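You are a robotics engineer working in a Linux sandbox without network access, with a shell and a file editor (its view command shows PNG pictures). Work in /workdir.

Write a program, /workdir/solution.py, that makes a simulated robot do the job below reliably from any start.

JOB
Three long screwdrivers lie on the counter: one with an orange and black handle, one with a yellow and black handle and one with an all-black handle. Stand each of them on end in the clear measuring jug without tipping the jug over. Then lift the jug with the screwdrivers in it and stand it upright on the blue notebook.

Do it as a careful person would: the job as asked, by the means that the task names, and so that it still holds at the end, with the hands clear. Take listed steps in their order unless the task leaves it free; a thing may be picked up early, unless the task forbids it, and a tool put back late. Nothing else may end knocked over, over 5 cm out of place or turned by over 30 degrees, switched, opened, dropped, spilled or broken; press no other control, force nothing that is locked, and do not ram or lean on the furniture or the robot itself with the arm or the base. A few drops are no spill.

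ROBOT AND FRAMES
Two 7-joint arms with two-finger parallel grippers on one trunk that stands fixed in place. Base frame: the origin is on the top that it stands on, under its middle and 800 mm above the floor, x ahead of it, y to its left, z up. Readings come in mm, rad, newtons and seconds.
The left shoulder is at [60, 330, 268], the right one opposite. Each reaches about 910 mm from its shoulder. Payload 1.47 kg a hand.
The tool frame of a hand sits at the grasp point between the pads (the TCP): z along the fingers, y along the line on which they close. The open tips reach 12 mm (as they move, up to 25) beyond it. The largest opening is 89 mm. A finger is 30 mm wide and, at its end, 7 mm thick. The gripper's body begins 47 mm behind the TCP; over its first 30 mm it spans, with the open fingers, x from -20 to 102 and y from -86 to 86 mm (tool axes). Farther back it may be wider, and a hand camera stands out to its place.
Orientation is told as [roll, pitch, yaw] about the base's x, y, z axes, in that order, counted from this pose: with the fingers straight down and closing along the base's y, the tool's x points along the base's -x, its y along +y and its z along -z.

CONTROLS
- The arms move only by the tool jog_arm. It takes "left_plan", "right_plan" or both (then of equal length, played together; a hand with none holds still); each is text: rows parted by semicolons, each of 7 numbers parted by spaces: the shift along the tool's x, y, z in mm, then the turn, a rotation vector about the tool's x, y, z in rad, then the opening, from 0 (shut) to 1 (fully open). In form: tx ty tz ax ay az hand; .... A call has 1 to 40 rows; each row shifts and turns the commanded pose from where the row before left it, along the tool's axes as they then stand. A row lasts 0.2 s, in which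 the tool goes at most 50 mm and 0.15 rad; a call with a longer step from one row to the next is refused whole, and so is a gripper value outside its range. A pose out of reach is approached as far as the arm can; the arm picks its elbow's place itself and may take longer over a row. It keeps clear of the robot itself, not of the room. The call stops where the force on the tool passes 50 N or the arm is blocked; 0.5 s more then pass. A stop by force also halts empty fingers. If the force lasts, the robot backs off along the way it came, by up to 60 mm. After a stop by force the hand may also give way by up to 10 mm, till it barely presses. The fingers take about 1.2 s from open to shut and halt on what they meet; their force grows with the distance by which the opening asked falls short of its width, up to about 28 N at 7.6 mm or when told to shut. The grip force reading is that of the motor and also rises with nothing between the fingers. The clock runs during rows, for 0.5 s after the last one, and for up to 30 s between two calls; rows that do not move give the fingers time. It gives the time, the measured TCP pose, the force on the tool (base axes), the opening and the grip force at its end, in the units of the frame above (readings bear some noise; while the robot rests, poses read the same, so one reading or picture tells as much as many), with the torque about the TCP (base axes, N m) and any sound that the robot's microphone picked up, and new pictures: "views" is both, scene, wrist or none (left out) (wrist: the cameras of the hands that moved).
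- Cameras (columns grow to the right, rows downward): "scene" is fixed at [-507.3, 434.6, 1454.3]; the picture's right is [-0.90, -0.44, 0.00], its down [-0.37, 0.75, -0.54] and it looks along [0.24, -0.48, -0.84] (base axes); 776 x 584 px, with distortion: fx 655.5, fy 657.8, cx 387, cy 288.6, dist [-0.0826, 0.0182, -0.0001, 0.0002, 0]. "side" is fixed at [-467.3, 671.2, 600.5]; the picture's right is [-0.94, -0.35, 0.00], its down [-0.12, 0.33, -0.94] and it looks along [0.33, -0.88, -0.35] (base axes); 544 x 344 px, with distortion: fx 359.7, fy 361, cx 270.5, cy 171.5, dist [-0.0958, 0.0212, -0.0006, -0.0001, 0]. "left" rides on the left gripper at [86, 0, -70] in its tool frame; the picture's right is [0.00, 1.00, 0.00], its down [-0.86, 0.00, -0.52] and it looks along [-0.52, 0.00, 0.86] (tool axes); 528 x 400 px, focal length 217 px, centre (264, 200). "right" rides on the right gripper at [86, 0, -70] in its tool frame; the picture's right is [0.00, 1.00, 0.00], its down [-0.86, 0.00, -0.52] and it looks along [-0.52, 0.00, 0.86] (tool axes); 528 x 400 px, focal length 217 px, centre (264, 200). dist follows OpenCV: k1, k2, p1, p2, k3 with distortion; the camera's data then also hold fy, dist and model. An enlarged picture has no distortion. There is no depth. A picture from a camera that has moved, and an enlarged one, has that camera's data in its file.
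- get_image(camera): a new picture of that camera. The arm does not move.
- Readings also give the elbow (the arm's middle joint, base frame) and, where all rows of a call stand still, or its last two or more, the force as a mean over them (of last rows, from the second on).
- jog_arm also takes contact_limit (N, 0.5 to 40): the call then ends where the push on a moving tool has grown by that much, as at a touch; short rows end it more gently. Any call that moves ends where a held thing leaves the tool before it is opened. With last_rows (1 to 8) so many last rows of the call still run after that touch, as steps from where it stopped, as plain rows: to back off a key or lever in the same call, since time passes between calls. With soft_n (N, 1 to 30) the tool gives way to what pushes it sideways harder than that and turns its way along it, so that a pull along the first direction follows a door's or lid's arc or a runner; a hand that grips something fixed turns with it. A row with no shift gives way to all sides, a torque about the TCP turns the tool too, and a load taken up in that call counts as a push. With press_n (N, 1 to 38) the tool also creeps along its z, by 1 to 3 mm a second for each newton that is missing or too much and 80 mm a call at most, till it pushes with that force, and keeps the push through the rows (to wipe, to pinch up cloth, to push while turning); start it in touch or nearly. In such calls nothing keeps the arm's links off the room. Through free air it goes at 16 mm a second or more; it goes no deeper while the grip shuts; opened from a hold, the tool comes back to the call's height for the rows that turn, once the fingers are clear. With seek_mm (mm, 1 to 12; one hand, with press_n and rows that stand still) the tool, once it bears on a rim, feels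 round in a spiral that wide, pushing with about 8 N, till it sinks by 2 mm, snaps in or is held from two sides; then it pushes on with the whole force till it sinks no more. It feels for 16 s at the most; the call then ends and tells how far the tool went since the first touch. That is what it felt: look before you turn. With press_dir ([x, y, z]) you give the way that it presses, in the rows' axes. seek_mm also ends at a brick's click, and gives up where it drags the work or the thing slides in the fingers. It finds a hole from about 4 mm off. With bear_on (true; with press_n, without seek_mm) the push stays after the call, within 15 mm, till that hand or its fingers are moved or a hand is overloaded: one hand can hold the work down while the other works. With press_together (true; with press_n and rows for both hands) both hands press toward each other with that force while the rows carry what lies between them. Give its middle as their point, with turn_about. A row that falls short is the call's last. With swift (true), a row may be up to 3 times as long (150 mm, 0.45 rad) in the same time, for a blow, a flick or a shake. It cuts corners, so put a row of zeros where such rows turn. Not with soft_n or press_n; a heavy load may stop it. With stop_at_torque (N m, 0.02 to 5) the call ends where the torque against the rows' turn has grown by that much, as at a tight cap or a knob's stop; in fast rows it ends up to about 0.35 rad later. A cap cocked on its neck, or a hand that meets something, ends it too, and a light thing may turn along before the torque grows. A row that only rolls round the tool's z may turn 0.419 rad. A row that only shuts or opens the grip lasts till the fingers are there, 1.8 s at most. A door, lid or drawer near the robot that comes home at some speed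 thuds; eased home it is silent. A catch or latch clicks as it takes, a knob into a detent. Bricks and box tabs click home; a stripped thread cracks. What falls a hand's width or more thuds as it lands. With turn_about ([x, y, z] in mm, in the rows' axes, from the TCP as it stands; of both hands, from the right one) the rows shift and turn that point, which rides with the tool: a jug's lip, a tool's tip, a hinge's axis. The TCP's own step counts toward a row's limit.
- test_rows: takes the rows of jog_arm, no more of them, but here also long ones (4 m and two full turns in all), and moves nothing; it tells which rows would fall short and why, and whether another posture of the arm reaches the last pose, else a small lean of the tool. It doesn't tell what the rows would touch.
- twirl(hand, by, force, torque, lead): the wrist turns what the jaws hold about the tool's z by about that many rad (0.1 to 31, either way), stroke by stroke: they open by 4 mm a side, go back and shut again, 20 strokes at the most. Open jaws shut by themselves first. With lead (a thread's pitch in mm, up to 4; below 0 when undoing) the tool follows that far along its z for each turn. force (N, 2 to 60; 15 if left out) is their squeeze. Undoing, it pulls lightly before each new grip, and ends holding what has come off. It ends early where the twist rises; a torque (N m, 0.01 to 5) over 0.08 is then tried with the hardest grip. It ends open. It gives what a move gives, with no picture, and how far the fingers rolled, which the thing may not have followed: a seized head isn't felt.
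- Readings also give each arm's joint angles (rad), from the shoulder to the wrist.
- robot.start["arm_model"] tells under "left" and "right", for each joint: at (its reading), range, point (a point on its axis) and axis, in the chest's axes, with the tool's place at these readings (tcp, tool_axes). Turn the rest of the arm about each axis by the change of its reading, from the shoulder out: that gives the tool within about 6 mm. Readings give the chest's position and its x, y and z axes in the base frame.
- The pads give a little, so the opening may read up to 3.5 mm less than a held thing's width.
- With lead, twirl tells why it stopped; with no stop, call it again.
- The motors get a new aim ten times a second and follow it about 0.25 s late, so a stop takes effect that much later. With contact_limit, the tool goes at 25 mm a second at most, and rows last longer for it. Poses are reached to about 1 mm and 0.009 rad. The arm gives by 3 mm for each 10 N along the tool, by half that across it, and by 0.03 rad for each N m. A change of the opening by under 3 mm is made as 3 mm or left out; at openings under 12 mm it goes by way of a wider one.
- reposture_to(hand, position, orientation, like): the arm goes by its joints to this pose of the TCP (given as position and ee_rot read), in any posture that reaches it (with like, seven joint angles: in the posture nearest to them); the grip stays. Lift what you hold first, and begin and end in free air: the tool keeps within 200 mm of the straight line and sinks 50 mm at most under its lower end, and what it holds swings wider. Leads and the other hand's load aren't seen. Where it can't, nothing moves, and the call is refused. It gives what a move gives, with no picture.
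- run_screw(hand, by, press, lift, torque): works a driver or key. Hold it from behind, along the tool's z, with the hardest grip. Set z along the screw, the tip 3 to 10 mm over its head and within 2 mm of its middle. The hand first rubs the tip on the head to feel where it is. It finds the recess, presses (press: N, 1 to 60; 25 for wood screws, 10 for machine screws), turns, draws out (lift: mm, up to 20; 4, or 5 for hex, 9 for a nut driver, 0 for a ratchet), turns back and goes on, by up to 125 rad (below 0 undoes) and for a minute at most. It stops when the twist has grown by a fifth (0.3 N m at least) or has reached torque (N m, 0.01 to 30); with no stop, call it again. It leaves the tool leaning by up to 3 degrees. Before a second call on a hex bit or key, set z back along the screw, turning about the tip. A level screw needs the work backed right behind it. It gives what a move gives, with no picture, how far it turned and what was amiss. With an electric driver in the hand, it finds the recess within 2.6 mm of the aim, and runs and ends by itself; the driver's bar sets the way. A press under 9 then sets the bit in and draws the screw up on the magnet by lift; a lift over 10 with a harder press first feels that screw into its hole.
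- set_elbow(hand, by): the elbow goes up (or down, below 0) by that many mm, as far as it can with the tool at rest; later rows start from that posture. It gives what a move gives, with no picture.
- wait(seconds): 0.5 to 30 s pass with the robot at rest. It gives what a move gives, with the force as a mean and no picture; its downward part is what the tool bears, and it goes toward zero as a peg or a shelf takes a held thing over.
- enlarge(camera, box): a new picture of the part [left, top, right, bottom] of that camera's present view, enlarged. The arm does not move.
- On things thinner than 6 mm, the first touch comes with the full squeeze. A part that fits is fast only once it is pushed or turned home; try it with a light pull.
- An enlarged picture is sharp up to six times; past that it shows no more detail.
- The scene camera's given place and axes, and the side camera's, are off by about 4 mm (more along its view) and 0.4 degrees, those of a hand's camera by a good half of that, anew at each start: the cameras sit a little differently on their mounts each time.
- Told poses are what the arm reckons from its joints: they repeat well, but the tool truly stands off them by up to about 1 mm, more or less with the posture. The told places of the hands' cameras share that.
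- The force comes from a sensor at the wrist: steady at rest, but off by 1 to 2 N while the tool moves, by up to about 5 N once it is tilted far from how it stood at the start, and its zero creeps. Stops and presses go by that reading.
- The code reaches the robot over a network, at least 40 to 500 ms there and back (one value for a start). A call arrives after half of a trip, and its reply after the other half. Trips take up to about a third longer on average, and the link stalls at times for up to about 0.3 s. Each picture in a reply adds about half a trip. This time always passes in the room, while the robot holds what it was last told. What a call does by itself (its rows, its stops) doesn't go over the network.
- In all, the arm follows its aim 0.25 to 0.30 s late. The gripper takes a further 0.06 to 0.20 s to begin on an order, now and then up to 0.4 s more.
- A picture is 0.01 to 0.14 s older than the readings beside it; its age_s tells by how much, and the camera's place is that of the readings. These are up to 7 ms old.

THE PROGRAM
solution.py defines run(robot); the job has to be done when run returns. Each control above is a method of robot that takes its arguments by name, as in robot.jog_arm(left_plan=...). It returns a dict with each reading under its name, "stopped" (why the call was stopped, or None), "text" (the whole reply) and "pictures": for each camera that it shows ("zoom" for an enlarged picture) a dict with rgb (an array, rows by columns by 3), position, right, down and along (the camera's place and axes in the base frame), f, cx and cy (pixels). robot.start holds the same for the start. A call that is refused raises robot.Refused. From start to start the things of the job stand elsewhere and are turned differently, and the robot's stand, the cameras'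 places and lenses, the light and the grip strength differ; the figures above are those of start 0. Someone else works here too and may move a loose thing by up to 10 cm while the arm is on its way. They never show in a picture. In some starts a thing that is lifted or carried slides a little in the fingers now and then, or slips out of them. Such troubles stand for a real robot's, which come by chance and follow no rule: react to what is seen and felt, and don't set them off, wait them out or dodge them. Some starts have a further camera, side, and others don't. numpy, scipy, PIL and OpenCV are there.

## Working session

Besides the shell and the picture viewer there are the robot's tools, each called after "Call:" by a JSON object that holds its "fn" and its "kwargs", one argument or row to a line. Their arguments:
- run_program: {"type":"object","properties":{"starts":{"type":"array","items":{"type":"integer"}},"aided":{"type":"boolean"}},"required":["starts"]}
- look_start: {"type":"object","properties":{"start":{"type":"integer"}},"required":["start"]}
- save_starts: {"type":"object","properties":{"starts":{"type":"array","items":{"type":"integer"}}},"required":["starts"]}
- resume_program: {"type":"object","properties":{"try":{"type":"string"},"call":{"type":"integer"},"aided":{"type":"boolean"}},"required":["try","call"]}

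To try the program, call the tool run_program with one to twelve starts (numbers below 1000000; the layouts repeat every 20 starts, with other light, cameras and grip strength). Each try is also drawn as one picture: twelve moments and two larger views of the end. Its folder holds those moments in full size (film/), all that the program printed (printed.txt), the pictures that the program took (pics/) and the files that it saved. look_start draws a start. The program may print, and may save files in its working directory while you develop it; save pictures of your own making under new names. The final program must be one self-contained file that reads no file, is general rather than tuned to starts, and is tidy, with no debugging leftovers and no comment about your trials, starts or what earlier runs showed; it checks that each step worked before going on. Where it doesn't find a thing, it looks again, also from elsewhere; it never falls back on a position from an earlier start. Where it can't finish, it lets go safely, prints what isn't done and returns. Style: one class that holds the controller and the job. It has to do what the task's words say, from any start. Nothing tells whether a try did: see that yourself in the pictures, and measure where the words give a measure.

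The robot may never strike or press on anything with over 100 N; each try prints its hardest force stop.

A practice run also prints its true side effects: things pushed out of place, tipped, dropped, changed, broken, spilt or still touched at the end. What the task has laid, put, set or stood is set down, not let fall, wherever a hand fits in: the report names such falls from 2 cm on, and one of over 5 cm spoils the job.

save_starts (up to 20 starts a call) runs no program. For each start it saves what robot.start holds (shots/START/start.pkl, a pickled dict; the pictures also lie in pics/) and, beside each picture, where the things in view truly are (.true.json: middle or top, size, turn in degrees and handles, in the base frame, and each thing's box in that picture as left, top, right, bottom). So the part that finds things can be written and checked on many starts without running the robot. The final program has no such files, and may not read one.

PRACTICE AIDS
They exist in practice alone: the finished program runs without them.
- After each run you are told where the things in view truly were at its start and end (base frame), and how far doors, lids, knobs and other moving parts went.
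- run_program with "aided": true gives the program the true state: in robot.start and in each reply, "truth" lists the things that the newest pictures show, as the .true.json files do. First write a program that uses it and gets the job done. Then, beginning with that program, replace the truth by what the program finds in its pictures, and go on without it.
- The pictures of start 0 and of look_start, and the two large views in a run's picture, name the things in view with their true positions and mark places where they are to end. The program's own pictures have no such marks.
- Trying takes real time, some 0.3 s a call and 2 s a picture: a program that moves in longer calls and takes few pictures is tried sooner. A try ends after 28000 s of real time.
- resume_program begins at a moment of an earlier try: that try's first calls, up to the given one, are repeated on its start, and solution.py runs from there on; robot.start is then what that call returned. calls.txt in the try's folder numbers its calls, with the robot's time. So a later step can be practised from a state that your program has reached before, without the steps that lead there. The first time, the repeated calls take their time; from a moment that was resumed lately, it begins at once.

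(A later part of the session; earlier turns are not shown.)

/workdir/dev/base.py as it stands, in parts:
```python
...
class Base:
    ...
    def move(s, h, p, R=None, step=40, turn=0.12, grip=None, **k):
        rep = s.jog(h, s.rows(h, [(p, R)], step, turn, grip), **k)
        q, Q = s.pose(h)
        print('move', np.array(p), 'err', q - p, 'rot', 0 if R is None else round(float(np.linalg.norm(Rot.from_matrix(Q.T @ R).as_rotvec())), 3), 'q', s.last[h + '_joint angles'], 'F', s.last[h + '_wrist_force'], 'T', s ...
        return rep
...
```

```bash
cd /workdir; ls runs/002_start9 runs/002_start9/pics; grep -v -E "^(left|right|chest|clock|stopped in)" runs/002_start9/printed.txt | cut -c1-230 | head -40; head -20 runs/002_start9/calls.txt | cut -c1-200
cat > dev/show.py <<'EOF'
import sys,pickle,cv2,numpy as np
def load(f):
    if f.endswith('.pkl'): return np.ascontiguousarray(pickle.load(open(f,'rb'))['pic']['rgb'][...,::-1])
    return cv2.imread(f)
def sheet(ims,cols,w,out):
    h=max(int(round(i.shape[0]*w/i.shape[1])) for i in ims); r=[]
    for i in ims:
        k=cv2.resize(i,(w,int(round(i.shape[0]*w/i.shape[1]))),interpolation=cv2.INTER_AREA if i.shape[1]>w else cv2.INTER_CUBIC)
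        r.append(np.pad(k,((0,h-k.shape[0]),(0,0),(0,0))))
    while len(r)%cols: r.append(np.zeros_like(r[0]))
    cv2.imwrite(out,np.vstack([np.hstack(r[i:i+cols]) for i in range(0,len(r),cols)]))
if __name__=='__main__':
    sheet([load(f) for f in sys.argv[3:]],int(sys.argv[1]),int(sys.argv[2]),'/workdir/my/a.png')
EOF
cd runs/002_start9; f=$(dirname $(find . -name jug_side.pkl)); python3 ../../dev/show.py 3 520 $f/{jug_side,jug_scene,jug_top,flat_top,nut_top,cross_top,held,held_side,hand_side}.pkl
```

```text
runs/002_start9:
calls.txt
cross_top.pkl
film
film.png
flat_top.pkl
hand_side.pkl
held.pkl
held_side.pkl
jug_scene.pkl
jug_side.pkl
jug_top.pkl
nut_top.pkl
pics
printed.txt
sd.pkl
solution.py
top.pkl

runs/002_start9/pics:
000_left.json
000_left.png
000_right.json
000_right.png
000_scene.json
000_scene.png
000_side.json
000_side.png
001_zoom.json
001_zoom.png
002_zoom.json
002_zoom.png
004_left.json
004_left.png
005_zoom.json
005_zoom.png
008_left.json
008_left.png
009_zoom.json
009_zoom.png
010_zoom.json
010_zoom.png
011_zoom.json
011_zoom.png
022_left.json
022_left.png
023_side.json
023_side.png
024_zoom.json
024_zoom.png
<class 'list'> [{'name': 'cross screwdriver', 'centre': [320.0, 170.0, 15.0], 'size': [204.0, 34.0, 31.0], 'yaw': 180.0, 'tilt': 0, 'foot_top_z': [0.0, 31.0], 'handles': [[377.0, 170.0, 15.0]]}, {'name': 'measuring jug', 'centre':
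zoom jug_side [274, 176, 365, 245] (346, 544, 3) 2135.7 25.7 -22.3 [ 0.024  0.977 -0.211] [ 0.024  0.977 -0.211]
zoom jug_scene [404, 274, 599, 422] (584, 776, 3) 2826.3 -64.8 57.5 [-0.192  0.637 -0.747] [-0.192  0.637 -0.747]
move [557.35  370.    315.592] err [-0.05   0.9    0.808] rot 0.002 q [-0.054, 0.686, -0.017, 0.805, -0.033, 2.194, 3.06] F [0.5, -0.1, -0.7] T [0.02, 0.13, -0.01] gap 88.7
zoom jug_top [151, 123, 350, 274] (400, 528, 3) 575.0 299.8 204.0 [ 0.002  0.001 -1.   ] [ 0.002  0.001 -1.   ]
move [337.35  290.    155.592] err [ 0.15  -2.1   -0.392] rot 0.007 q [1.824, 0.382, -1.794, 2.323, 0.326, 1.494, 2.923] F [0.6, 0.0, -0.6] T [0.01, 0.14, 0.0] gap 88.7
zoom flat_top [118, 88, 411, 310] (400, 528, 3) 391.1 263.1 201.8 [-0.004 -0.003 -1.   ] [-0.004 -0.003 -1.   ]
zoom nut_top [260, 88, 528, 311] (400, 528, 3) 389.3 54.5 200.9 [-0.004 -0.003 -1.   ] [-0.004 -0.003 -1.   ]
zoom cross_top [12, 106, 305, 328] (400, 528, 3) 391.1 454.1 169.4 [-0.004 -0.003 -1.   ] [-0.004 -0.003 -1.   ]
move [360. 290. 115.] err [0.2 0.6 0.3] rot 0.007 q [2.239, 0.752, -2.075, 2.728, 0.784, 1.0, 2.67] F [-0.1, 0.1, 0.0] T [-0.02, -0.01, 0.01] gap 58.0
empty [0.0, 0.0, 0.1] [0.0, 0.01, 0.01]
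move [360. 290.  30.] err [ 0.3 -0.2  0.3] rot 0.008 q [1.957, 0.457, -1.653, 2.777, 0.899, 0.606, 2.639] F [0.2, 0.2, 0.3] T [-0.02, 0.04, 0.01] gap 58.0
STOP stopped in row 4 (left hand): the force on the tool changed by as much as was asked; the commanded pose now lies on the row's line, as far along as the tool got
move [360. 290.   5.] err [ 0.7  0.3 17.3] rot 0.008 q [1.89, 0.433, -1.576, 2.777, 0.909, 0.562, 2.634] F [-0.2, 1.5, 3.5] T [0.04, 0.11, 0.06] gap 53.3
move [360.7 290.3  30.3] err [-1.2 -0.6 -1.2] rot 0.008 q [1.965, 0.457, -1.648, 2.786, 0.911, 0.585, 2.632] F [0.2, 0.0, 0.0] T [-0.01, 0.04, 0.01] gap 57.2
grip 0 33.7 27.7 F [0.0, 0.2, 0.5]
move [360. 290. 115.] err [-0.2  0.5  0.4] rot 0.003 q [2.241, 0.742, -2.082, 2.726, 0.778, 1.002, 2.67] F [0.2, 0.0, -0.9] T [0.01, -0.01, 0.01] gap 33.7
flat screwdriver [0.1, 0.0, -1.0] [0.01, -0.01, 0.0]
zoom hand_side [198, 121, 341, 229] (346, 544, 3) 1370.1 275.2 161.4 [ 0.024  0.977 -0.211] [ 0.024  0.977 -0.211]
move [359.6 289.7  29.1] err [ 1.  -0.4  0.1] rot 0.003 q [1.955, 0.442, -1.648, 2.779, 0.883, 0.588, 2.646] F [0.0, 0.3, -1.4] T [-0.03, -0.01, 0.01] gap 33.7
grip 0.65 57.6 0.0 F [0.0, 0.0, 0.1]
move [360. 290. 115.] err [-0.7  0.3  0.6] rot 0.007 q [2.262, 0.742, -2.094, 2.737, 0.775, 0.988, 2.679] F [0.2, 0.2, 0.2] T [-0.01, 0.03, 0.01] gap 57.6
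move [368. 450. 115.] err [-0.4  0.5 -0.8] rot 0.003 q [1.843, 0.464, -2.19, 2.669, 0.518, 0.829, 2.37] F [0.1, 0.1, 0.2] T [0.01, 0.01, 0.01] gap 57.6
empty [0.0, 0.0, 0.1] [0.01, 0.0, 0.01]
move [368. 450.  30.] err [ 0.4 -0.8  0.2] rot 0.006 q [1.44, 0.044, -1.785, 2.745, 0.105, 0.41, 2.705] F [0.2, -0.1, 0.1] T [0.04, 0.05, 0.0] gap 57.6
STOP stopped in row 4 (left hand): the force on the tool changed by as much as was asked; the commanded pose now lies on the row's line, as far along as the tool got
move [368. 450.   5.] err [ 1.5  0.1 16.6] rot 0.004 q [1.492, -0.086, -1.906, 2.742, -0.22, 0.38, 2.934] F [0.3, -0.5, 2.1] T [0.0, 0.0, -0.01] gap 57.6
move [369.5 450.1  29.6] err [-1.6 -0.8 -0.3] rot 0.005 q [1.328, 0.068, -1.663, 2.747, 0.178, 0.408, 2.646] F [0.1, -0.4, -0.2] T [0.04, 0.02, -0.01] gap 57.6
grip 0 0.0 20.1 F [0.1, 0.0, 0.0]
move [368. 450. 115.] err [-0.4  1.1 -0.5] rot 0.003 q [1.817, 0.485, -2.166, 2.669, 0.546, 0.836, 2.347] F [-0.1, 0.0, 0.1] T [0.0, -0.01, 0.01] gap 0.0
nut driver [0.0, 0.1, 0.2] [-0.01, 0.01, 0.01]
move [368.2 449.5  29.5] err [ 0.4 -0.5  1.2] rot 0.004 q [1.358, 0.084, -1.684, 2.745, 0.209, 0.417, 2.625] F [0.4, -0.1, 0.2] T [0.03, 0.06, 0.01] gap 0.0
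grip 0.65 58.0 0.1 F [0.0, 0.1, 0.2]
move [368. 450. 115.] err [ 0.1 -0.4  0.1] rot 0.007 q [1.82, 0.492, -2.161, 2.67, 0.55, 0.838, 2.351] F [-0.1, -0.3, 0.5] T [0.03, 0.0, 0.02] gap 58.0
move [377. 170. 115.] err [-0.3  0.2  0.6] rot 0.004 q [2.278, 0.75, -1.838, 2.546, 0.862, 1.04, 2.955] F [-0.2, 0.3, 0.2] T [-0.05, 0.0, 0.0] gap 58.0
empty [0.2, 0.1, 0.0] [-0.02, 0.04, 0.01]
move [377. 170.  30.] err [-0.1 -1.   0.1] rot 0.002 q [2.019, 0.744, -1.445, 2.567, 1.115, 0.845, 2.822] F [0.1, -0.1, 0.3] T [0.02, 0.02, 0.01] gap 58.0
STOP stopped in row 4 (left hand): the force on the tool changed by as much as was asked; the commanded pose now lies on the row's line, as far along as the tool got
move [377. 170.   5.] err [ 0.7 -0.5 16.5] rot 0.003 q [1.986, 0.745, -1.4, 2.566, 1.145, 0.824, 2.805] F [0.3, 0.0, 0.4] T [-0.01, 0.03, 0.01] gap 58.0
move [377.7 169.5  29.5] err [-0.8  0.6  0. ] rot 0.011 q [2.011, 0.738, -1.442, 2.567, 1.115, 0.846, 2.826] F [0.1, 0.0, 0.1] T [0.01, 0.02, 0.01] gap 58.0
1 0.1 s enlarge
2 0.2 s enlarge
3 3.1 s jog_arm
4 3.2 s get_image
5 3.3 s enlarge
6 6.4 s jog_arm
7 6.4 s get_image
8 6.5 s enlarge
9 6.7 s enlarge
10 6.8 s enlarge
11 8.4 s jog_arm
12 10.0 s wait
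13 11.2 s jog_arm
14 12.7 s jog_arm
15 13.5 s jog_arm
16 14.9 s jog_arm
17 16.2 s jog_arm
18 17.7 s wait
19 17.8 s get_image
20 18.0 s get_image
```

View /workdir/my/a.png

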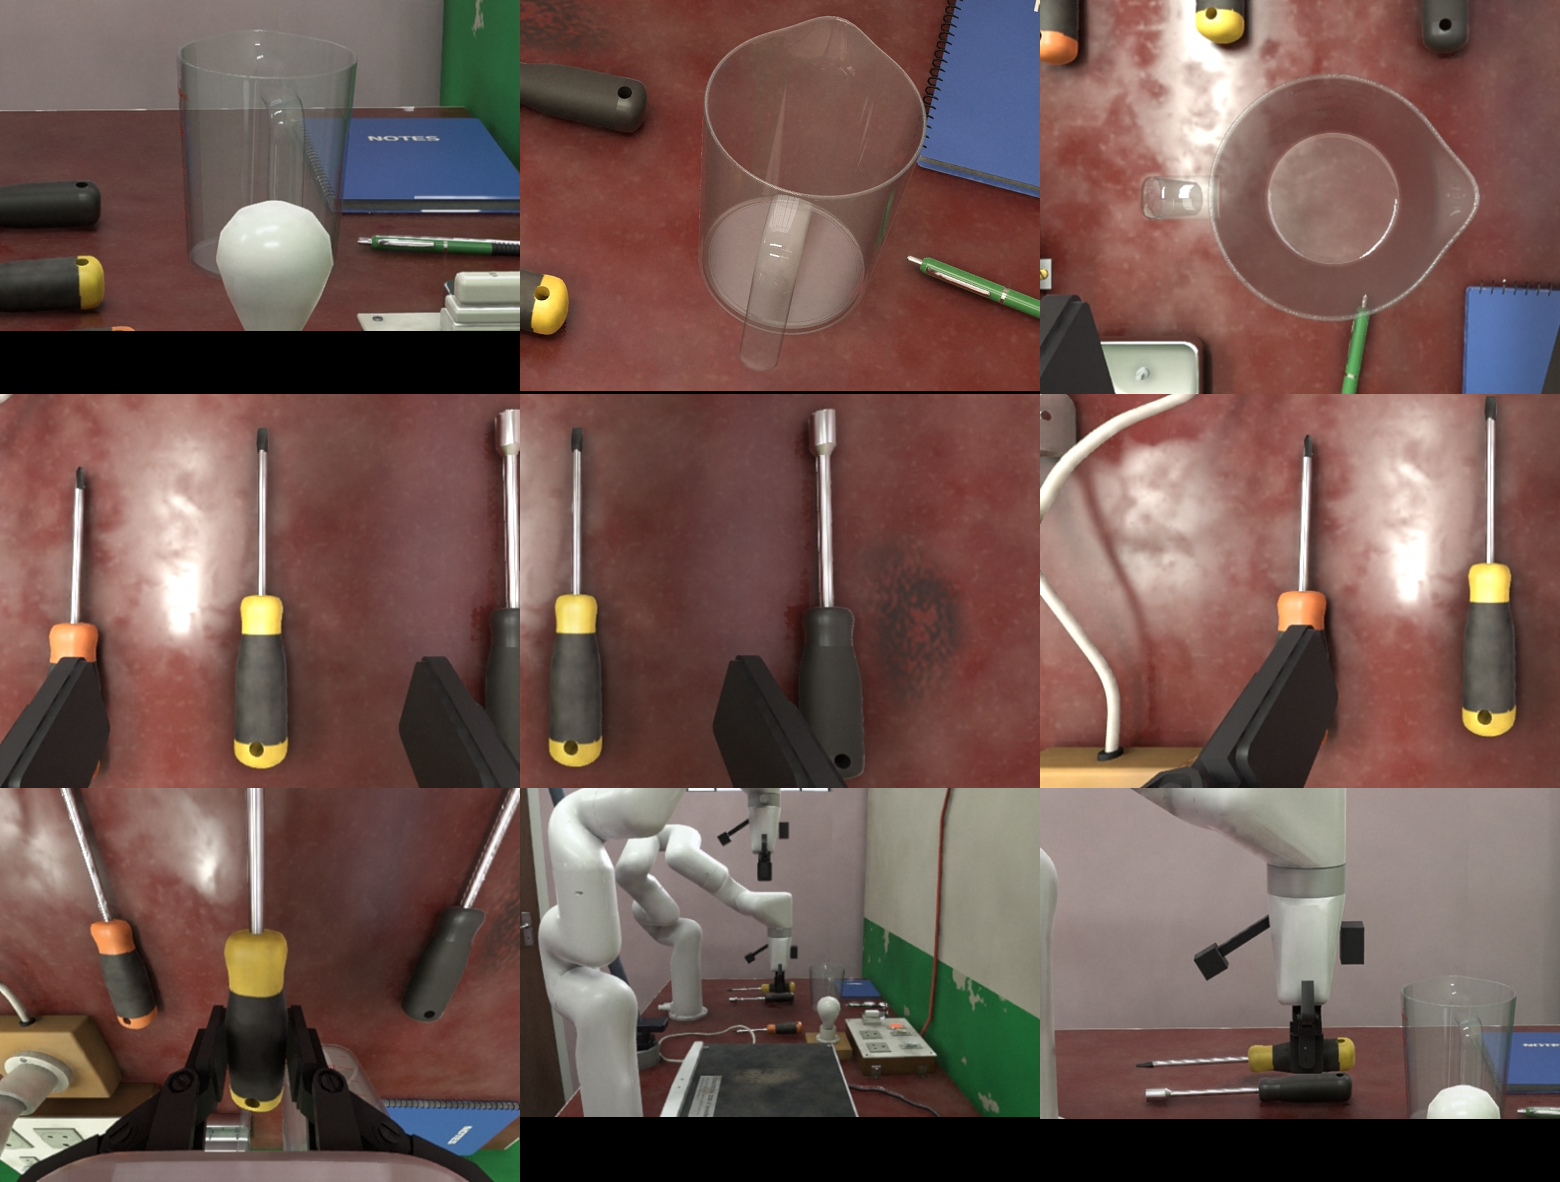

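View /workdir/runs/002_start9/film.png

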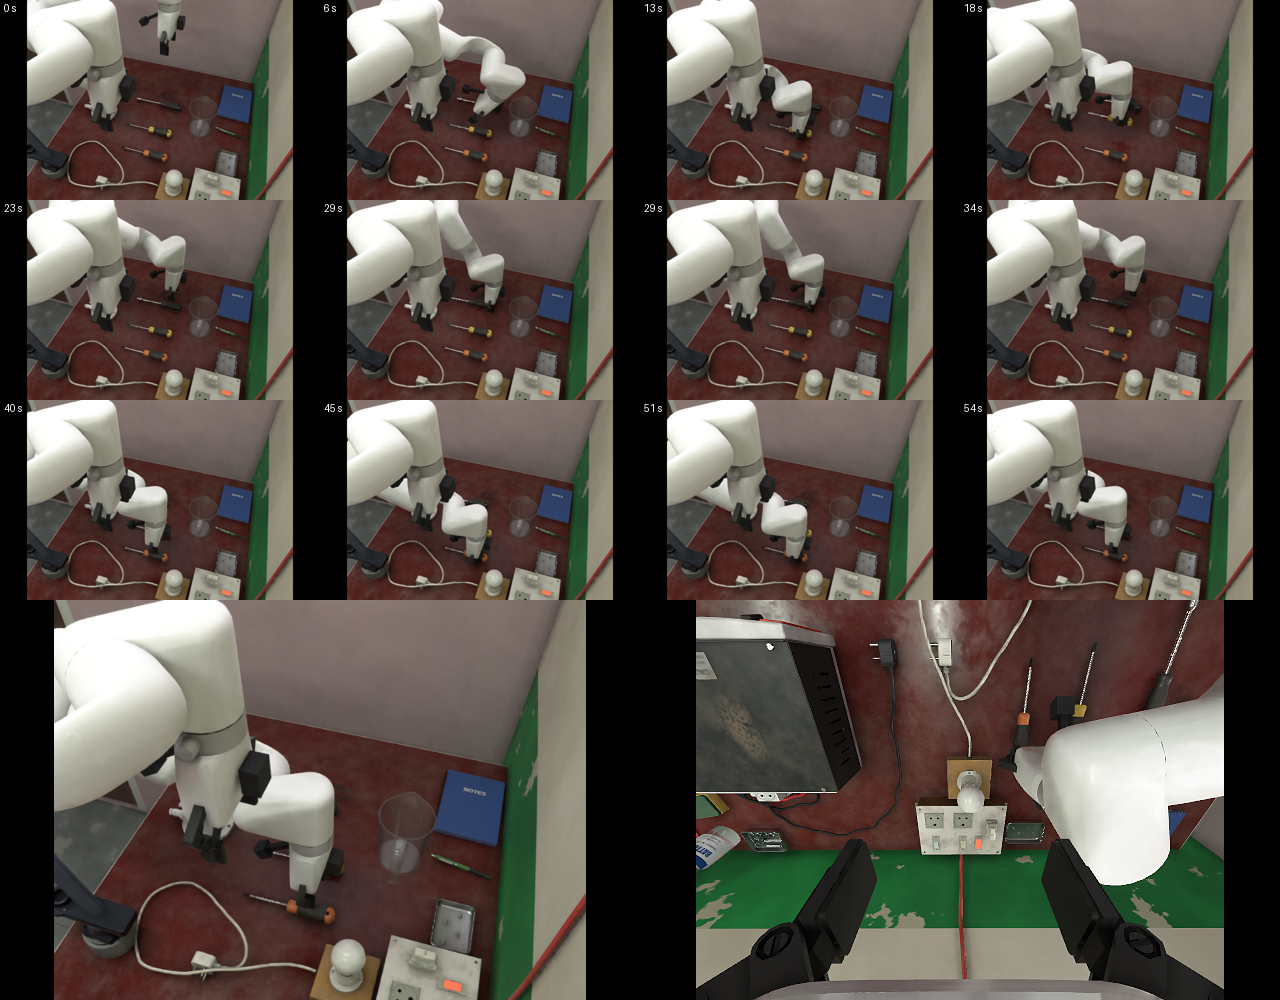

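```bash
cd /workdir; ls runs/002_start9/film; python3 -c "
from PIL import Image
import glob
print(Image.open('runs/002_start9/film.png').size, Image.open(sorted(glob.glob('runs/002_start9/film/*'))[0]).size)"; tail -5 runs/002_start9/printed.txt | cut -c1-200
```

```text
00_0s.png
01_6s.png
02_13s.png
03_18s.png
04_23s.png
05_29s.png
06_29s.png
07_34s.png
08_40s.png
09_45s.png
10_51s.png
11_54s.png
(1280, 1000) (640, 400)
move [377. 170. 115.] err [-0.6  0.2  0.4] rot 0.004 q [2.258, 0.796, -1.829, 2.545, 0.901, 1.073, 2.927] F [0.1, -0.1, -0.8] T [0.01, -0.02, 0.0] gap 33.7
cross screwdriver [0.0, 0.0, -0.7] [0.0, -0.03, 0.0]
move [377.  170.1  29.5] err [ 0.4 -0.8  0.2] rot 0.004 q [2.014, 0.735, -1.443, 2.569, 1.115, 0.84, 2.819] F [0.0, 0.0, -0.7] T [-0.02, -0.03, 0.0] gap 33.7
grip 0.65 57.6 0.1 F [0.1, 0.1, 0.3]
move [377. 170. 115.] err [-0.1 -0.2  0.8] rot 0.004 q [2.267, 0.778, -1.834, 2.545, 0.887, 1.059, 2.936] F [0.1, -0.1, -0.1] T [0.03, 0.03, 0.01] gap 57.6
```

```bash
cd /workdir/runs/002_start9/film; python3 -c "
import cv2,numpy as np
ims=[cv2.resize(cv2.imread(f)[130:290,250:490],None,fx=2,fy=2,interpolation=cv2.INTER_CUBIC) for f in ['00_0s.png','04_23s.png','05_29s.png','06_29s.png','07_34s.png','08_40s.png']]
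cv2.imwrite('/workdir/my/a.png',np.vstack([np.hstack(ims[:3]),np.hstack(ims[3:])]))"; sed -n 20,46p ../calls.txt | tr '\n' ';'
```

```text
20 18.0 s get_image;21 18.1 s enlarge;22 19.3 s jog_arm;23 20.8 s jog_arm;24 22.0 s jog_arm;25 23.4 s jog_arm;26 25.0 s wait;27 26.4 s jog_arm;28 27.9 s jog_arm;29 28.7 s jog_arm;30 30.3 s jog_arm;31 32.4 s jog_arm;32 34.0 s wait;33 35.2 s jog_arm;34 36.8 s jog_arm;35 38.0 s jog_arm;36 40.1 s jog_arm;37 41.7 s wait;38 43.1 s jog_arm;39 44.5 s jog_arm;40 45.3 s jog_arm;41 46.7 s jog_arm;42 48.0 s jog_arm;43 49.6 s wait;44 50.8 s jog_arm;45 52.2 s jog_arm;46 53.5 s jog_arm;
```

View /workdir/my/a.png

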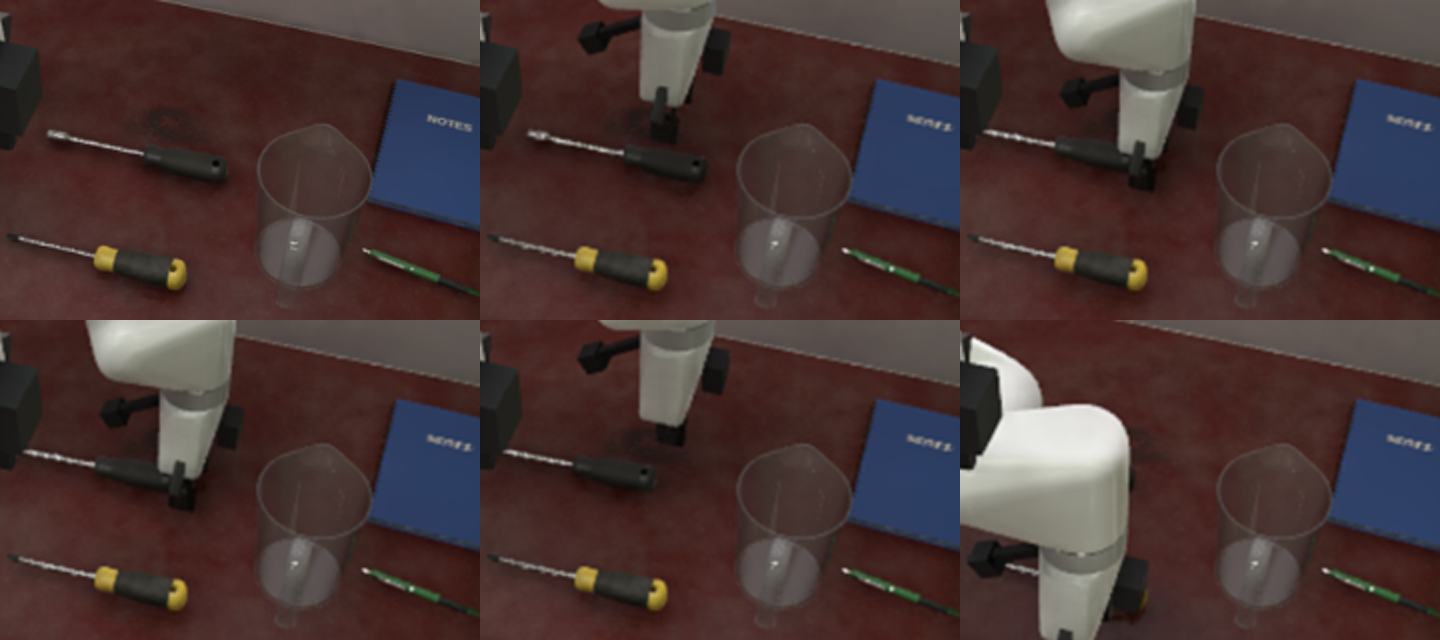

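```bash
cd /workdir
cat > dev/kin0.py <<'EOF'
import numpy as np,pickle,cv2
from scipy.spatial.transform import Rotation as Rot
np.set_printoptions(precision=2,suppress=True,linewidth=200)
def chain(m,q):
    T=np.eye(4); out=[]
    for a,p,at,qi in zip(m['axis'],m['point'],m['at'],q):
        a=np.array(a)/np.linalg.norm(a); R=Rot.from_rotvec(a*(qi-at)).as_matrix(); E=np.eye(4); E[:3,:3]=R; E[:3,3]=p-R@p
        T=T@E; out.append(T)
    return out
def proj(p,P):
    d=np.asarray(P,float)-p['position']; z=d@p['along']; x=d@p['right']/z; y=d@p['down']/z
    if 'dist' in p:
        k1,k2,p1,p2,k3=p['dist']; r=x*x+y*y; g=1+k1*r+k2*r*r
        x,y=x*g+2*p1*x*y+p2*(r+2*x*x),y*g+p1*(r+2*y*y)+2*p2*x*y
    return np.stack([p['cx']+p['f']*x,p['cy']+p.get('fy',p['f'])*y],-1),z
def ray(p,u,v):
    x=(u-p['cx'])/p['f']; y=(v-p['cy'])/p.get('fy',p['f'])
    if 'dist' in p:
        x0,y0=x,y
        for i in range(8):
            r=x*x+y*y; g=1+p['dist'][0]*r+p['dist'][1]*r*r; x,y=x0/g,y0/g
    return p['along']+x*p['right']+y*p['down']
def hit(p,u,v,ax,val):
    d=ray(p,u,v); return p['position']+d*(val-p['position'][ax])/d[ax]
S=lambda i: pickle.load(open(f'/workdir/shots/{i}/start.pkl','rb'))
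if __name__=='__main__':
  for i in (0,2):
    s=S(i)
    for h in ('left','right'):
        m=s['arm_model'][h]; Ts=chain(m,np.zeros(7))
        print(h,[ (Ts[k][:3,:3]@m['point'][k]+Ts[k][:3,3]).round(1).tolist() for k in range(7)])
        print(' ',[ (Ts[k][:3,:3]@m['axis'][k]).round(2).tolist() for k in range(7)])
        print('  tcp',Ts[6][:3,:3]@m['tcp']+Ts[6][:3,3],(Ts[6][:3,:3]@np.array(m['tool_axes']).T).T.round(2).tolist(), m['range'][1],m['range'][3],m['range'][5])
  p=S(2)['pictures']['scene']
  print('corner',hit(p,134,875-584,2,0)); c=hit(p,134,875-584,2,0)
  print('wall corner',hit(p,27,787-584,0,c[0]))
  p=S(11)['pictures']['scene']
  print(hit(p,955-776,839-584,2,0),hit(p,915-776,1116-584,2,0),hit(p,897-776,754-584,0,c[0]))
  p=S(0)['pictures']['scene']
  print(hit(p,388,165,2,0),hit(p,662,268,2,0),hit(p,708,186,0,-c[0]))
  p=S(2)['pictures']['left']
  print(hit(p,378,243,2,0),hit(p,490,334,0,c[0]),hit(p,388,217,0,c[0]))
EOF
python3 dev/kin0.py
```

```text
left [[60.0, 330.0, 0.0], [60.0, 330.0, 0.0], [60.0, 330.0, 293.1], [112.5, 330.0, 293.0], [34.9, 330.0, 635.5], [34.9, 330.0, 635.5], [-41.1, 330.0, 732.5]]
  [[0.0, 0.0, -1.0], [0.0, 1.0, -0.0], [-0.0, 0.0, -1.0], [0.0, 1.0, -0.0], [-0.0, -0.0, -1.0], [0.0, 1.0, -0.0], [-0.0, -0.0, -1.0]]
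  tcp [-40.99 330.02 882.34] [[-1.0, 0.0, 0.0], [-0.0, -1.0, 0.0], [0.0, 0.0, 1.0]] [-2.02458, 2.05949] [-0.05236, 3.15905] [-1.65806, 3.10669]
right [[60.0, -330.0, 0.0], [60.0, -330.0, 0.0], [60.0, -330.0, 293.0], [112.5, -330.0, 293.0], [35.0, -330.0, 635.5], [35.0, -330.0, 635.5], [-41.0, -330.0, 732.5]]
  [[0.0, 0.0, 1.0], [0.0, 1.0, -0.0], [-0.0, -0.0, 1.0], [-0.0, 1.0, 0.0], [0.0, -0.0, 1.0], [-0.0, 1.0, 0.0], [0.0, -0.0, 1.0]]
  tcp [ -40.95 -330.02  882.3 ] [[-1.0, 0.0, 0.0], [-0.0, -1.0, -0.0], [0.0, -0.0, 1.0]] [-2.02458, 2.05949] [-0.05236, 3.15905] [-1.65806, 3.10669]
left [[60.0, 330.0, 0.0], [60.0, 330.0, 0.0], [60.0, 330.0, 293.0], [112.6, 330.0, 293.0], [35.1, 330.0, 635.5], [35.1, 330.0, 635.5], [-40.8, 330.1, 732.5]]
  [[0.0, 0.0, -1.0], [-0.0, 1.0, 0.0], [-0.0, -0.0, -1.0], [0.0, 1.0, -0.0], [-0.0, -0.0, -1.0], [-0.0, 1.0, -0.0], [-0.0, 0.0, -1.0]]
  tcp [-40.72 330.09 882.26] [[-1.0, -0.0, 0.0], [0.0, -1.0, -0.0], [0.0, -0.0, 1.0]] [-2.02458, 2.05949] [-0.05236, 3.15905] [-1.65806, 3.10669]
right [[60.0, -330.0, 0.0], [60.0, -330.0, 0.0], [60.1, -330.0, 293.0], [112.5, -330.0, 293.0], [35.0, -330.0, 635.6], [35.0, -330.0, 635.6], [-41.0, -330.0, 732.5]]
  [[0.0, 0.0, 1.0], [0.0, 1.0, -0.0], [0.0, -0.0, 1.0], [-0.0, 1.0, -0.0], [0.0, -0.0, 1.0], [-0.0, 1.0, -0.0], [0.0, 0.0, 1.0]]
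  tcp [ -41.01 -329.96  882.31] [[-1.0, -0.0, 0.0], [0.0, -1.0, 0.0], [0.0, 0.0, 1.0]] [-2.02458, 2.05949] [-0.05236, 3.15905] [-1.65806, 3.10669]
corner [740.92 800.68   0.  ]
wall corner [740.92 900.09 251.95]
[740.38 808.09   0.  ] [-97.8 803.5   0. ] [740.92 903.73 250.08]
[  98.98 -800.01   -0.  ] [-737.57 -795.91    0.  ] [-740.92 -853.03  278.11]
[747.76 804.76   0.  ] [740.92 896.01 250.51] [ 740.92  888.18 -117.01]
```

```bash
cd /workdir; cat > dev/ov.py <<'EOF'
import sys; sys.path.insert(0,'/workdir/dev')
from kin0 import *
# link index, a, b, radius ; zero config, relative to shoulder
CAPS=[(0,(0,0,-225),(0,0,-110),50),(0,(-60,0,-243),(-85,0,-243),24),
(1,(0,0,-100),(0,0,-60),50),(1,(0,-20,-20),(0,10,0),55),
(2,(0,45,0),(0,50,50),52),(2,(0,50,50),(0,0,130),50),(2,(0,0,130),(0,0,190),48),
(3,(0,0,190),(30,30,260),48),(3,(52,10,293),(52,45,293),50),
(4,(52,-30,293),(10,-35,340),48),(4,(10,-35,340),(-25,0,420),45),(4,(-25,0,420),(-25,0,470),43),
(5,(-25,0,470),(-25,45,560),42),(5,(-25,45,560),(-25,55,635),38),
(6,(-25,0,635),(-95,0,630),44),(6,(-101,0,630),(-101,0,710),44)]
def spheres(s,h,q):
    m=s['arm_model'][h]; Z=chain(m,np.zeros(7)); T=chain(m,q); sh=np.array(m['point'][0]); out=[]
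    for k,a,b,r in CAPS:
        n=int(np.ceil(np.linalg.norm(np.subtract(a,b))/30))+1
        for P in np.linspace(a,b,n):
            P=np.append(P+sh,1)
            if k>0: P=T[k-1]@np.linalg.inv(Z[k-1])@P
            out.append((P[:3]+s['chest position'],r,k))
    return out
COL=[(0,0,255),(0,160,255),(0,255,0),(255,128,0),(255,0,255),(0,255,255),(255,0,0),(0,0,0)]
def draw(s,cam):
    p=s['pictures'][cam]; im=np.ascontiguousarray(p['rgb'][...,::-1])
    for h in ('left','right'):
        sp=spheres(s,h,s[h+'_joint angles'])
        for k in range(7):
            M=np.zeros(im.shape[:2],np.uint8)
            for P,r,kk in sp:
                uv,z=proj(p,P)
                if kk==k and z>100 and abs(uv).max()<1200: cv2.circle(M,tuple(int(x) for x in uv),int(r*p['f']/z),255,-1)
            cv2.drawContours(im,cv2.findContours(M,cv2.RETR_EXTERNAL,cv2.CHAIN_APPROX_NONE)[0],-1,COL[k],1)
    for z in range(0,1100,100):
        uv,_=proj(p,[0,0,z]); cv2.circle(im,tuple(int(x) for x in uv),3,(0,255,255),-1)
    return im
if __name__=='__main__':
    from show import sheet
    sheet([draw(S(i),c) for i,c in [(11,'scene'),(17,'scene'),(0,'scene'),(15,'scene')]],2,776,'/workdir/my/a.png')
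EOF
python3 dev/ov.py
```

```text
(no output)
```

View /workdir/my/a.png

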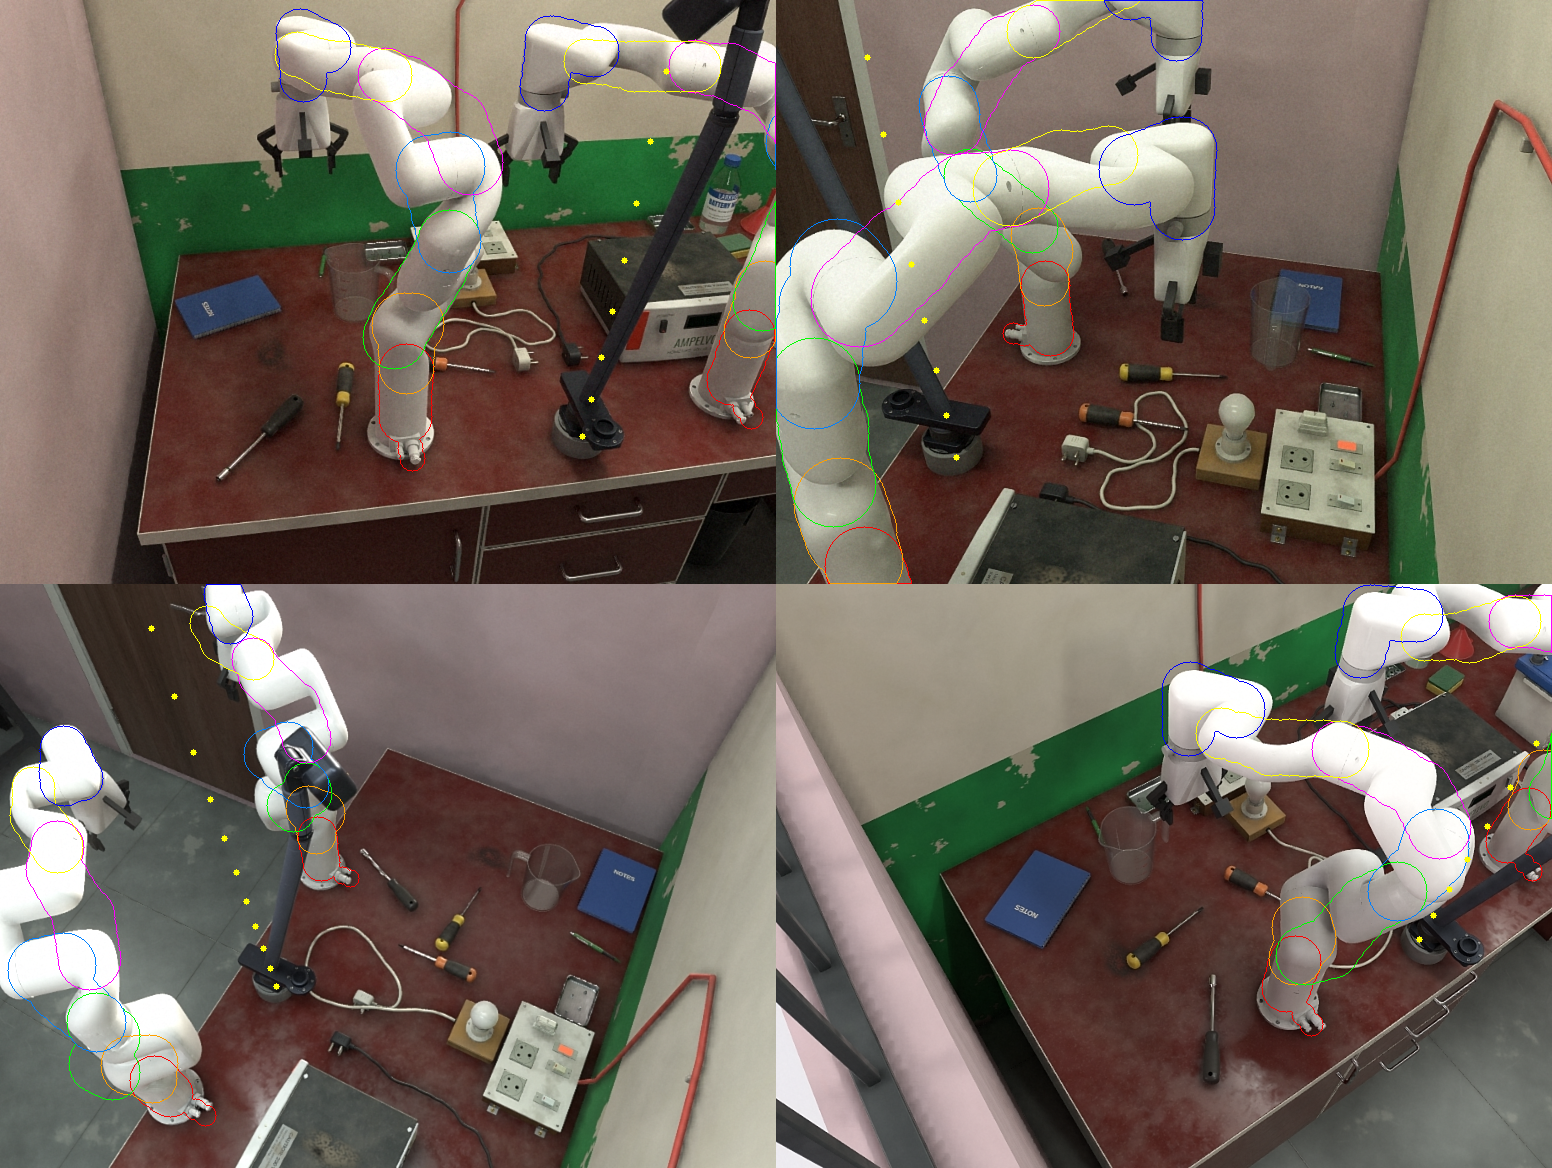

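```bash
cd /workdir; cat > dev/carve.py <<'EOF'
import sys; sys.path.insert(0,'/workdir/dev')
from kin0 import *
from ov import CAPS
views=[]
for i in range(20):
    s=S(i)
    for cam in ('scene','side'):
        p=s['pictures'][cam]; im=cv2.GaussianBlur(p['rgb'].astype(np.float32),(0,0),1)+3
        # arm colour sampled at the elbow/wrist
        cols=[]
        for h in ('left','right'):
            m=s['arm_model'][h]
            for k in (0,2,3,4,6):
                uv,z=proj(p,np.array(m['point'][k])+s['chest position'])
                if z>0 and 0<uv[0]<im.shape[1]-1 and 0<uv[1]<im.shape[0]-1: cols.append(im[int(uv[1]),int(uv[0])])
        if len(cols)<2: continue
        c=np.median(cols,0); n=im/c; l=np.log(n); rg=l[...,0]-l[...,1]
        bg=(np.abs(rg)>0.09)|(l[...,1]-l[...,2]>0.16)
        views.append((s,p,bg,n.mean(2)))
g=np.mgrid[-160:161:8,-160:161:8,-140:300:8].astype(float)
tiles=[]
for k,z0 in [(1,-100),(2,0),(3,200),(4,300),(5,500),(6,600),(7,760)]:
    P=g.reshape(3,-1).T+[(-101 if k==7 else 0),0,z0]; cnt=np.zeros(len(P)); tot=np.zeros(len(P))
    for s,p,bg,_ in views:
        for h in ('left','right'):
            m=s['arm_model'][h]; A=chain(m,s[h+'_joint angles'])[k-1]@np.linalg.inv(chain(m,np.zeros(7))[k-1])
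            W=(P+m['point'][0])@A[:3,:3].T+A[:3,3]+s['chest position']; uv,z=proj(p,W)
            ok=(z>100)&(uv[:,0]>0)&(uv[:,1]>0)&(uv[:,0]<bg.shape[1]-1)&(uv[:,1]<bg.shape[0]-1)&(np.abs((W-p['position'])@p['right'])<z)
            u=uv[ok].round().astype(int); cnt[ok]+=bg[u[:,1],u[:,0]]; tot[ok]+=1
    fr=(cnt/np.maximum(tot,1)).reshape(g.shape[1:])
    row=[]
    for ax in (1,0):
        im=np.clip(1-fr.min(ax)*8,0,1).T[::-1]; im=cv2.resize((im*255).astype(np.uint8),None,fx=5,fy=5,interpolation=cv2.INTER_NEAREST); im=cv2.cvtColor(im,cv2.COLOR_GRAY2BGR)
        f=lambda a,z:(int((a+164)*5/8),int((296+z0-z)*5/8))
        for kk,a,b,r in CAPS:
            if kk==k:
                for Q in np.linspace(a,b,3): cv2.circle(im,f(Q[1-ax],Q[2]),int(r*5/8),(0,0,255),1)
        for z in range(-300,1200,100): cv2.putText(im,str(z),f(-160,z),0,0.35,(0,255,0)); cv2.circle(im,f(0,z),2,(255,0,0),-1);cv2.circle(im,f(100,z),2,(255,0,0),-1);cv2.circle(im,f(-100,z),2,(255,0,0),-1)
        row.append(im)
    tiles.append(np.vstack(row))
cv2.imwrite('/workdir/my/a.png',np.hstack(tiles))
EOF
python3 dev/carve.py
```

```text
(no output)
```

View /workdir/my/a.png

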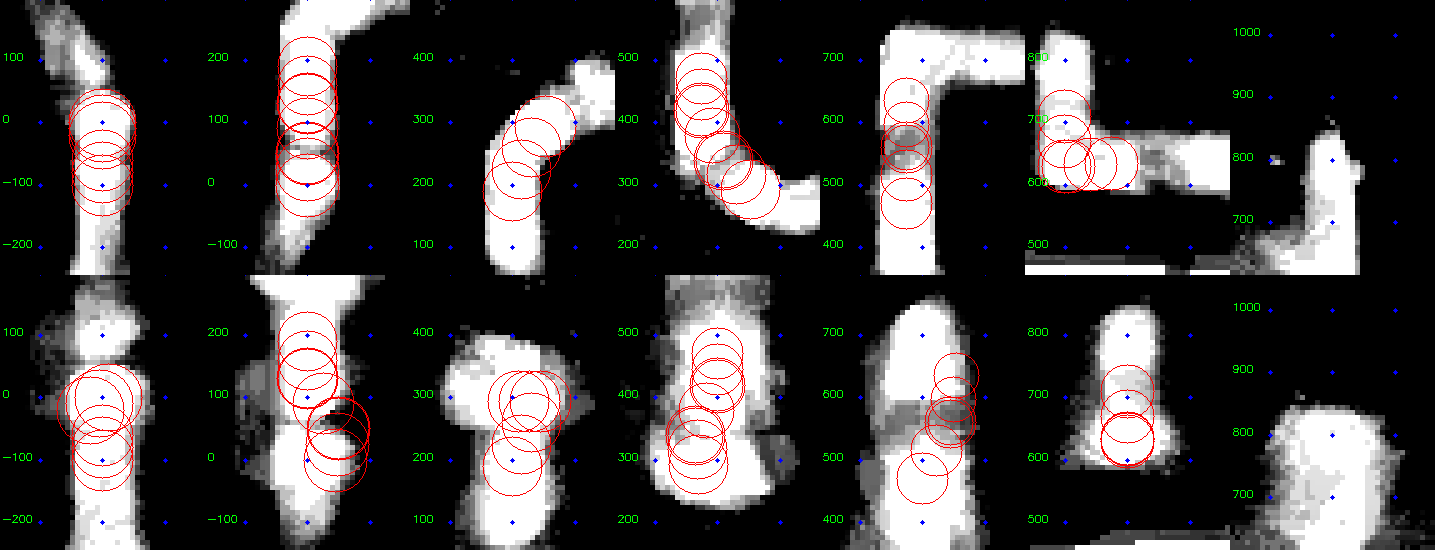

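```bash
cd /workdir; sed -i "s/W=(P+m\['point'\]\[0\])/W=(P*[1,m['axis'][0][2],1]+m['point'][0])/" dev/carve.py; python3 dev/carve.py
```

```text
(no output)
```

View /workdir/my/a.png

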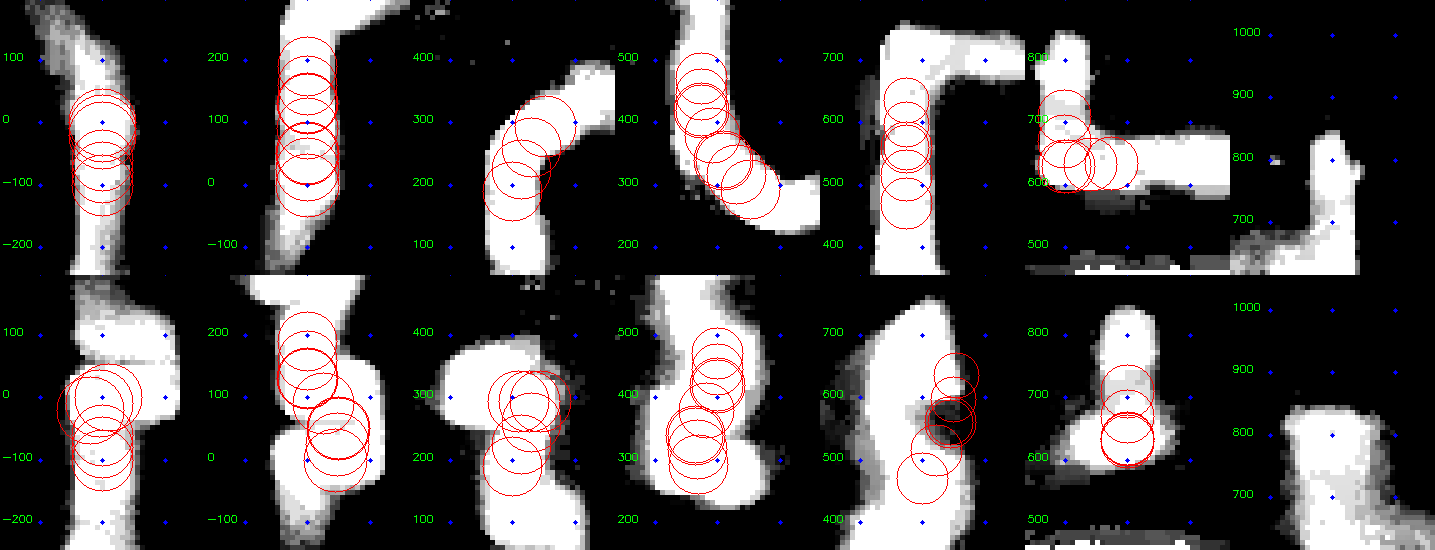

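```bash
cd /workdir; python3 - <<'EOF'
import sys; sys.path.insert(0,'dev')
from kin0 import *
p=S(17)['pictures']['scene']
for u,v in [(160,400),(85,250),(0,95),(110,405),(212,420),(178,445)]: print('17',hit(p,u,v,1,0))
p=S(0)['pictures']['scene']
for u,v in [(280,370),(298,252),(293,180),(315,185),(350,215),(305,148)]: print('0',hit(p,u,v,1,0))
p=S(5)['pictures']['scene']
for u,v in [(1095-776,420),(1165-776,255),(1165-776,135),(1185-776,135),(1240-776,150),(1130-776,110)]: print('5',hit(p,u,v,1,0))
EOF
python3 - <<'EOF'
import re
s=open('/workdir/dev/ov.py').read()
a=s.index('CAPS=['); b=s.index('def spheres')
s=s[:a]+'''CAPS=[(0,(0,0,-225),(0,0,-110),48),(0,(-60,0,-243),(-85,0,-243),24),
(1,(0,0,-100),(0,0,0),50),(1,(0,0,0),(0,30,0),52),
(2,(0,75,0),(0,80,100),50),(2,(0,80,100),(0,0,115),50),(2,(0,0,115),(0,0,190),48),
(3,(0,0,190),(20,0,260),47),(3,(20,0,260),(52,0,293),47),
(4,(52,-20,293),(52,-68,293),47),(4,(52,-68,293),(-25,-65,385),46),(4,(-25,-65,385),(-25,0,400),45),(4,(-25,0,400),(-25,0,480),44),
(5,(-25,0,480),(-25,-58,575),40),(5,(-25,-58,575),(-25,-62,635),40),
(6,(-25,0,635),(-101,0,630),44),(6,(-101,0,630),(-101,0,720),42)]
'''+s[b:]
s=s.replace("P=np.append(P+sh,1)","P=np.append(P*[1,m['axis'][0][2],1]+sh,1)")
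s=s.replace("[(11,'scene'),(17,'scene'),(0,'scene'),(15,'scene')]],2,776","[(1,'scene'),(17,'scene'),(5,'scene'),(15,'scene')]],2,640")
open('/workdir/dev/ov.py','w').write(s)
EOF
python3 dev/ov.py
```

```text
17 [-13.16   0.   133.43]
17 [-81.1    0.   414.12]
17 [-153.03    0.    644.09]
17 [-115.51    0.     99.99]
17 [ 77.07   0.   108.01]
17 [ 1.06  0.   31.14]
0 [-43.49   0.   215.32]
0 [-151.41    0.    698.91]
0 [-164.91    0.    856.16]
0 [-196.51    0.    862.67]
0 [-242.36    0.    830.99]
0 [-189.62   -0.    921.3 ]
5 [-41.59   0.   194.3 ]
5 [-164.46    0.    697.83]
5 [-164.04    0.    854.76]
5 [-180.34    0.    858.34]
5 [-225.01    0.    852.85]
5 [-135.8     0.    874.14]
```

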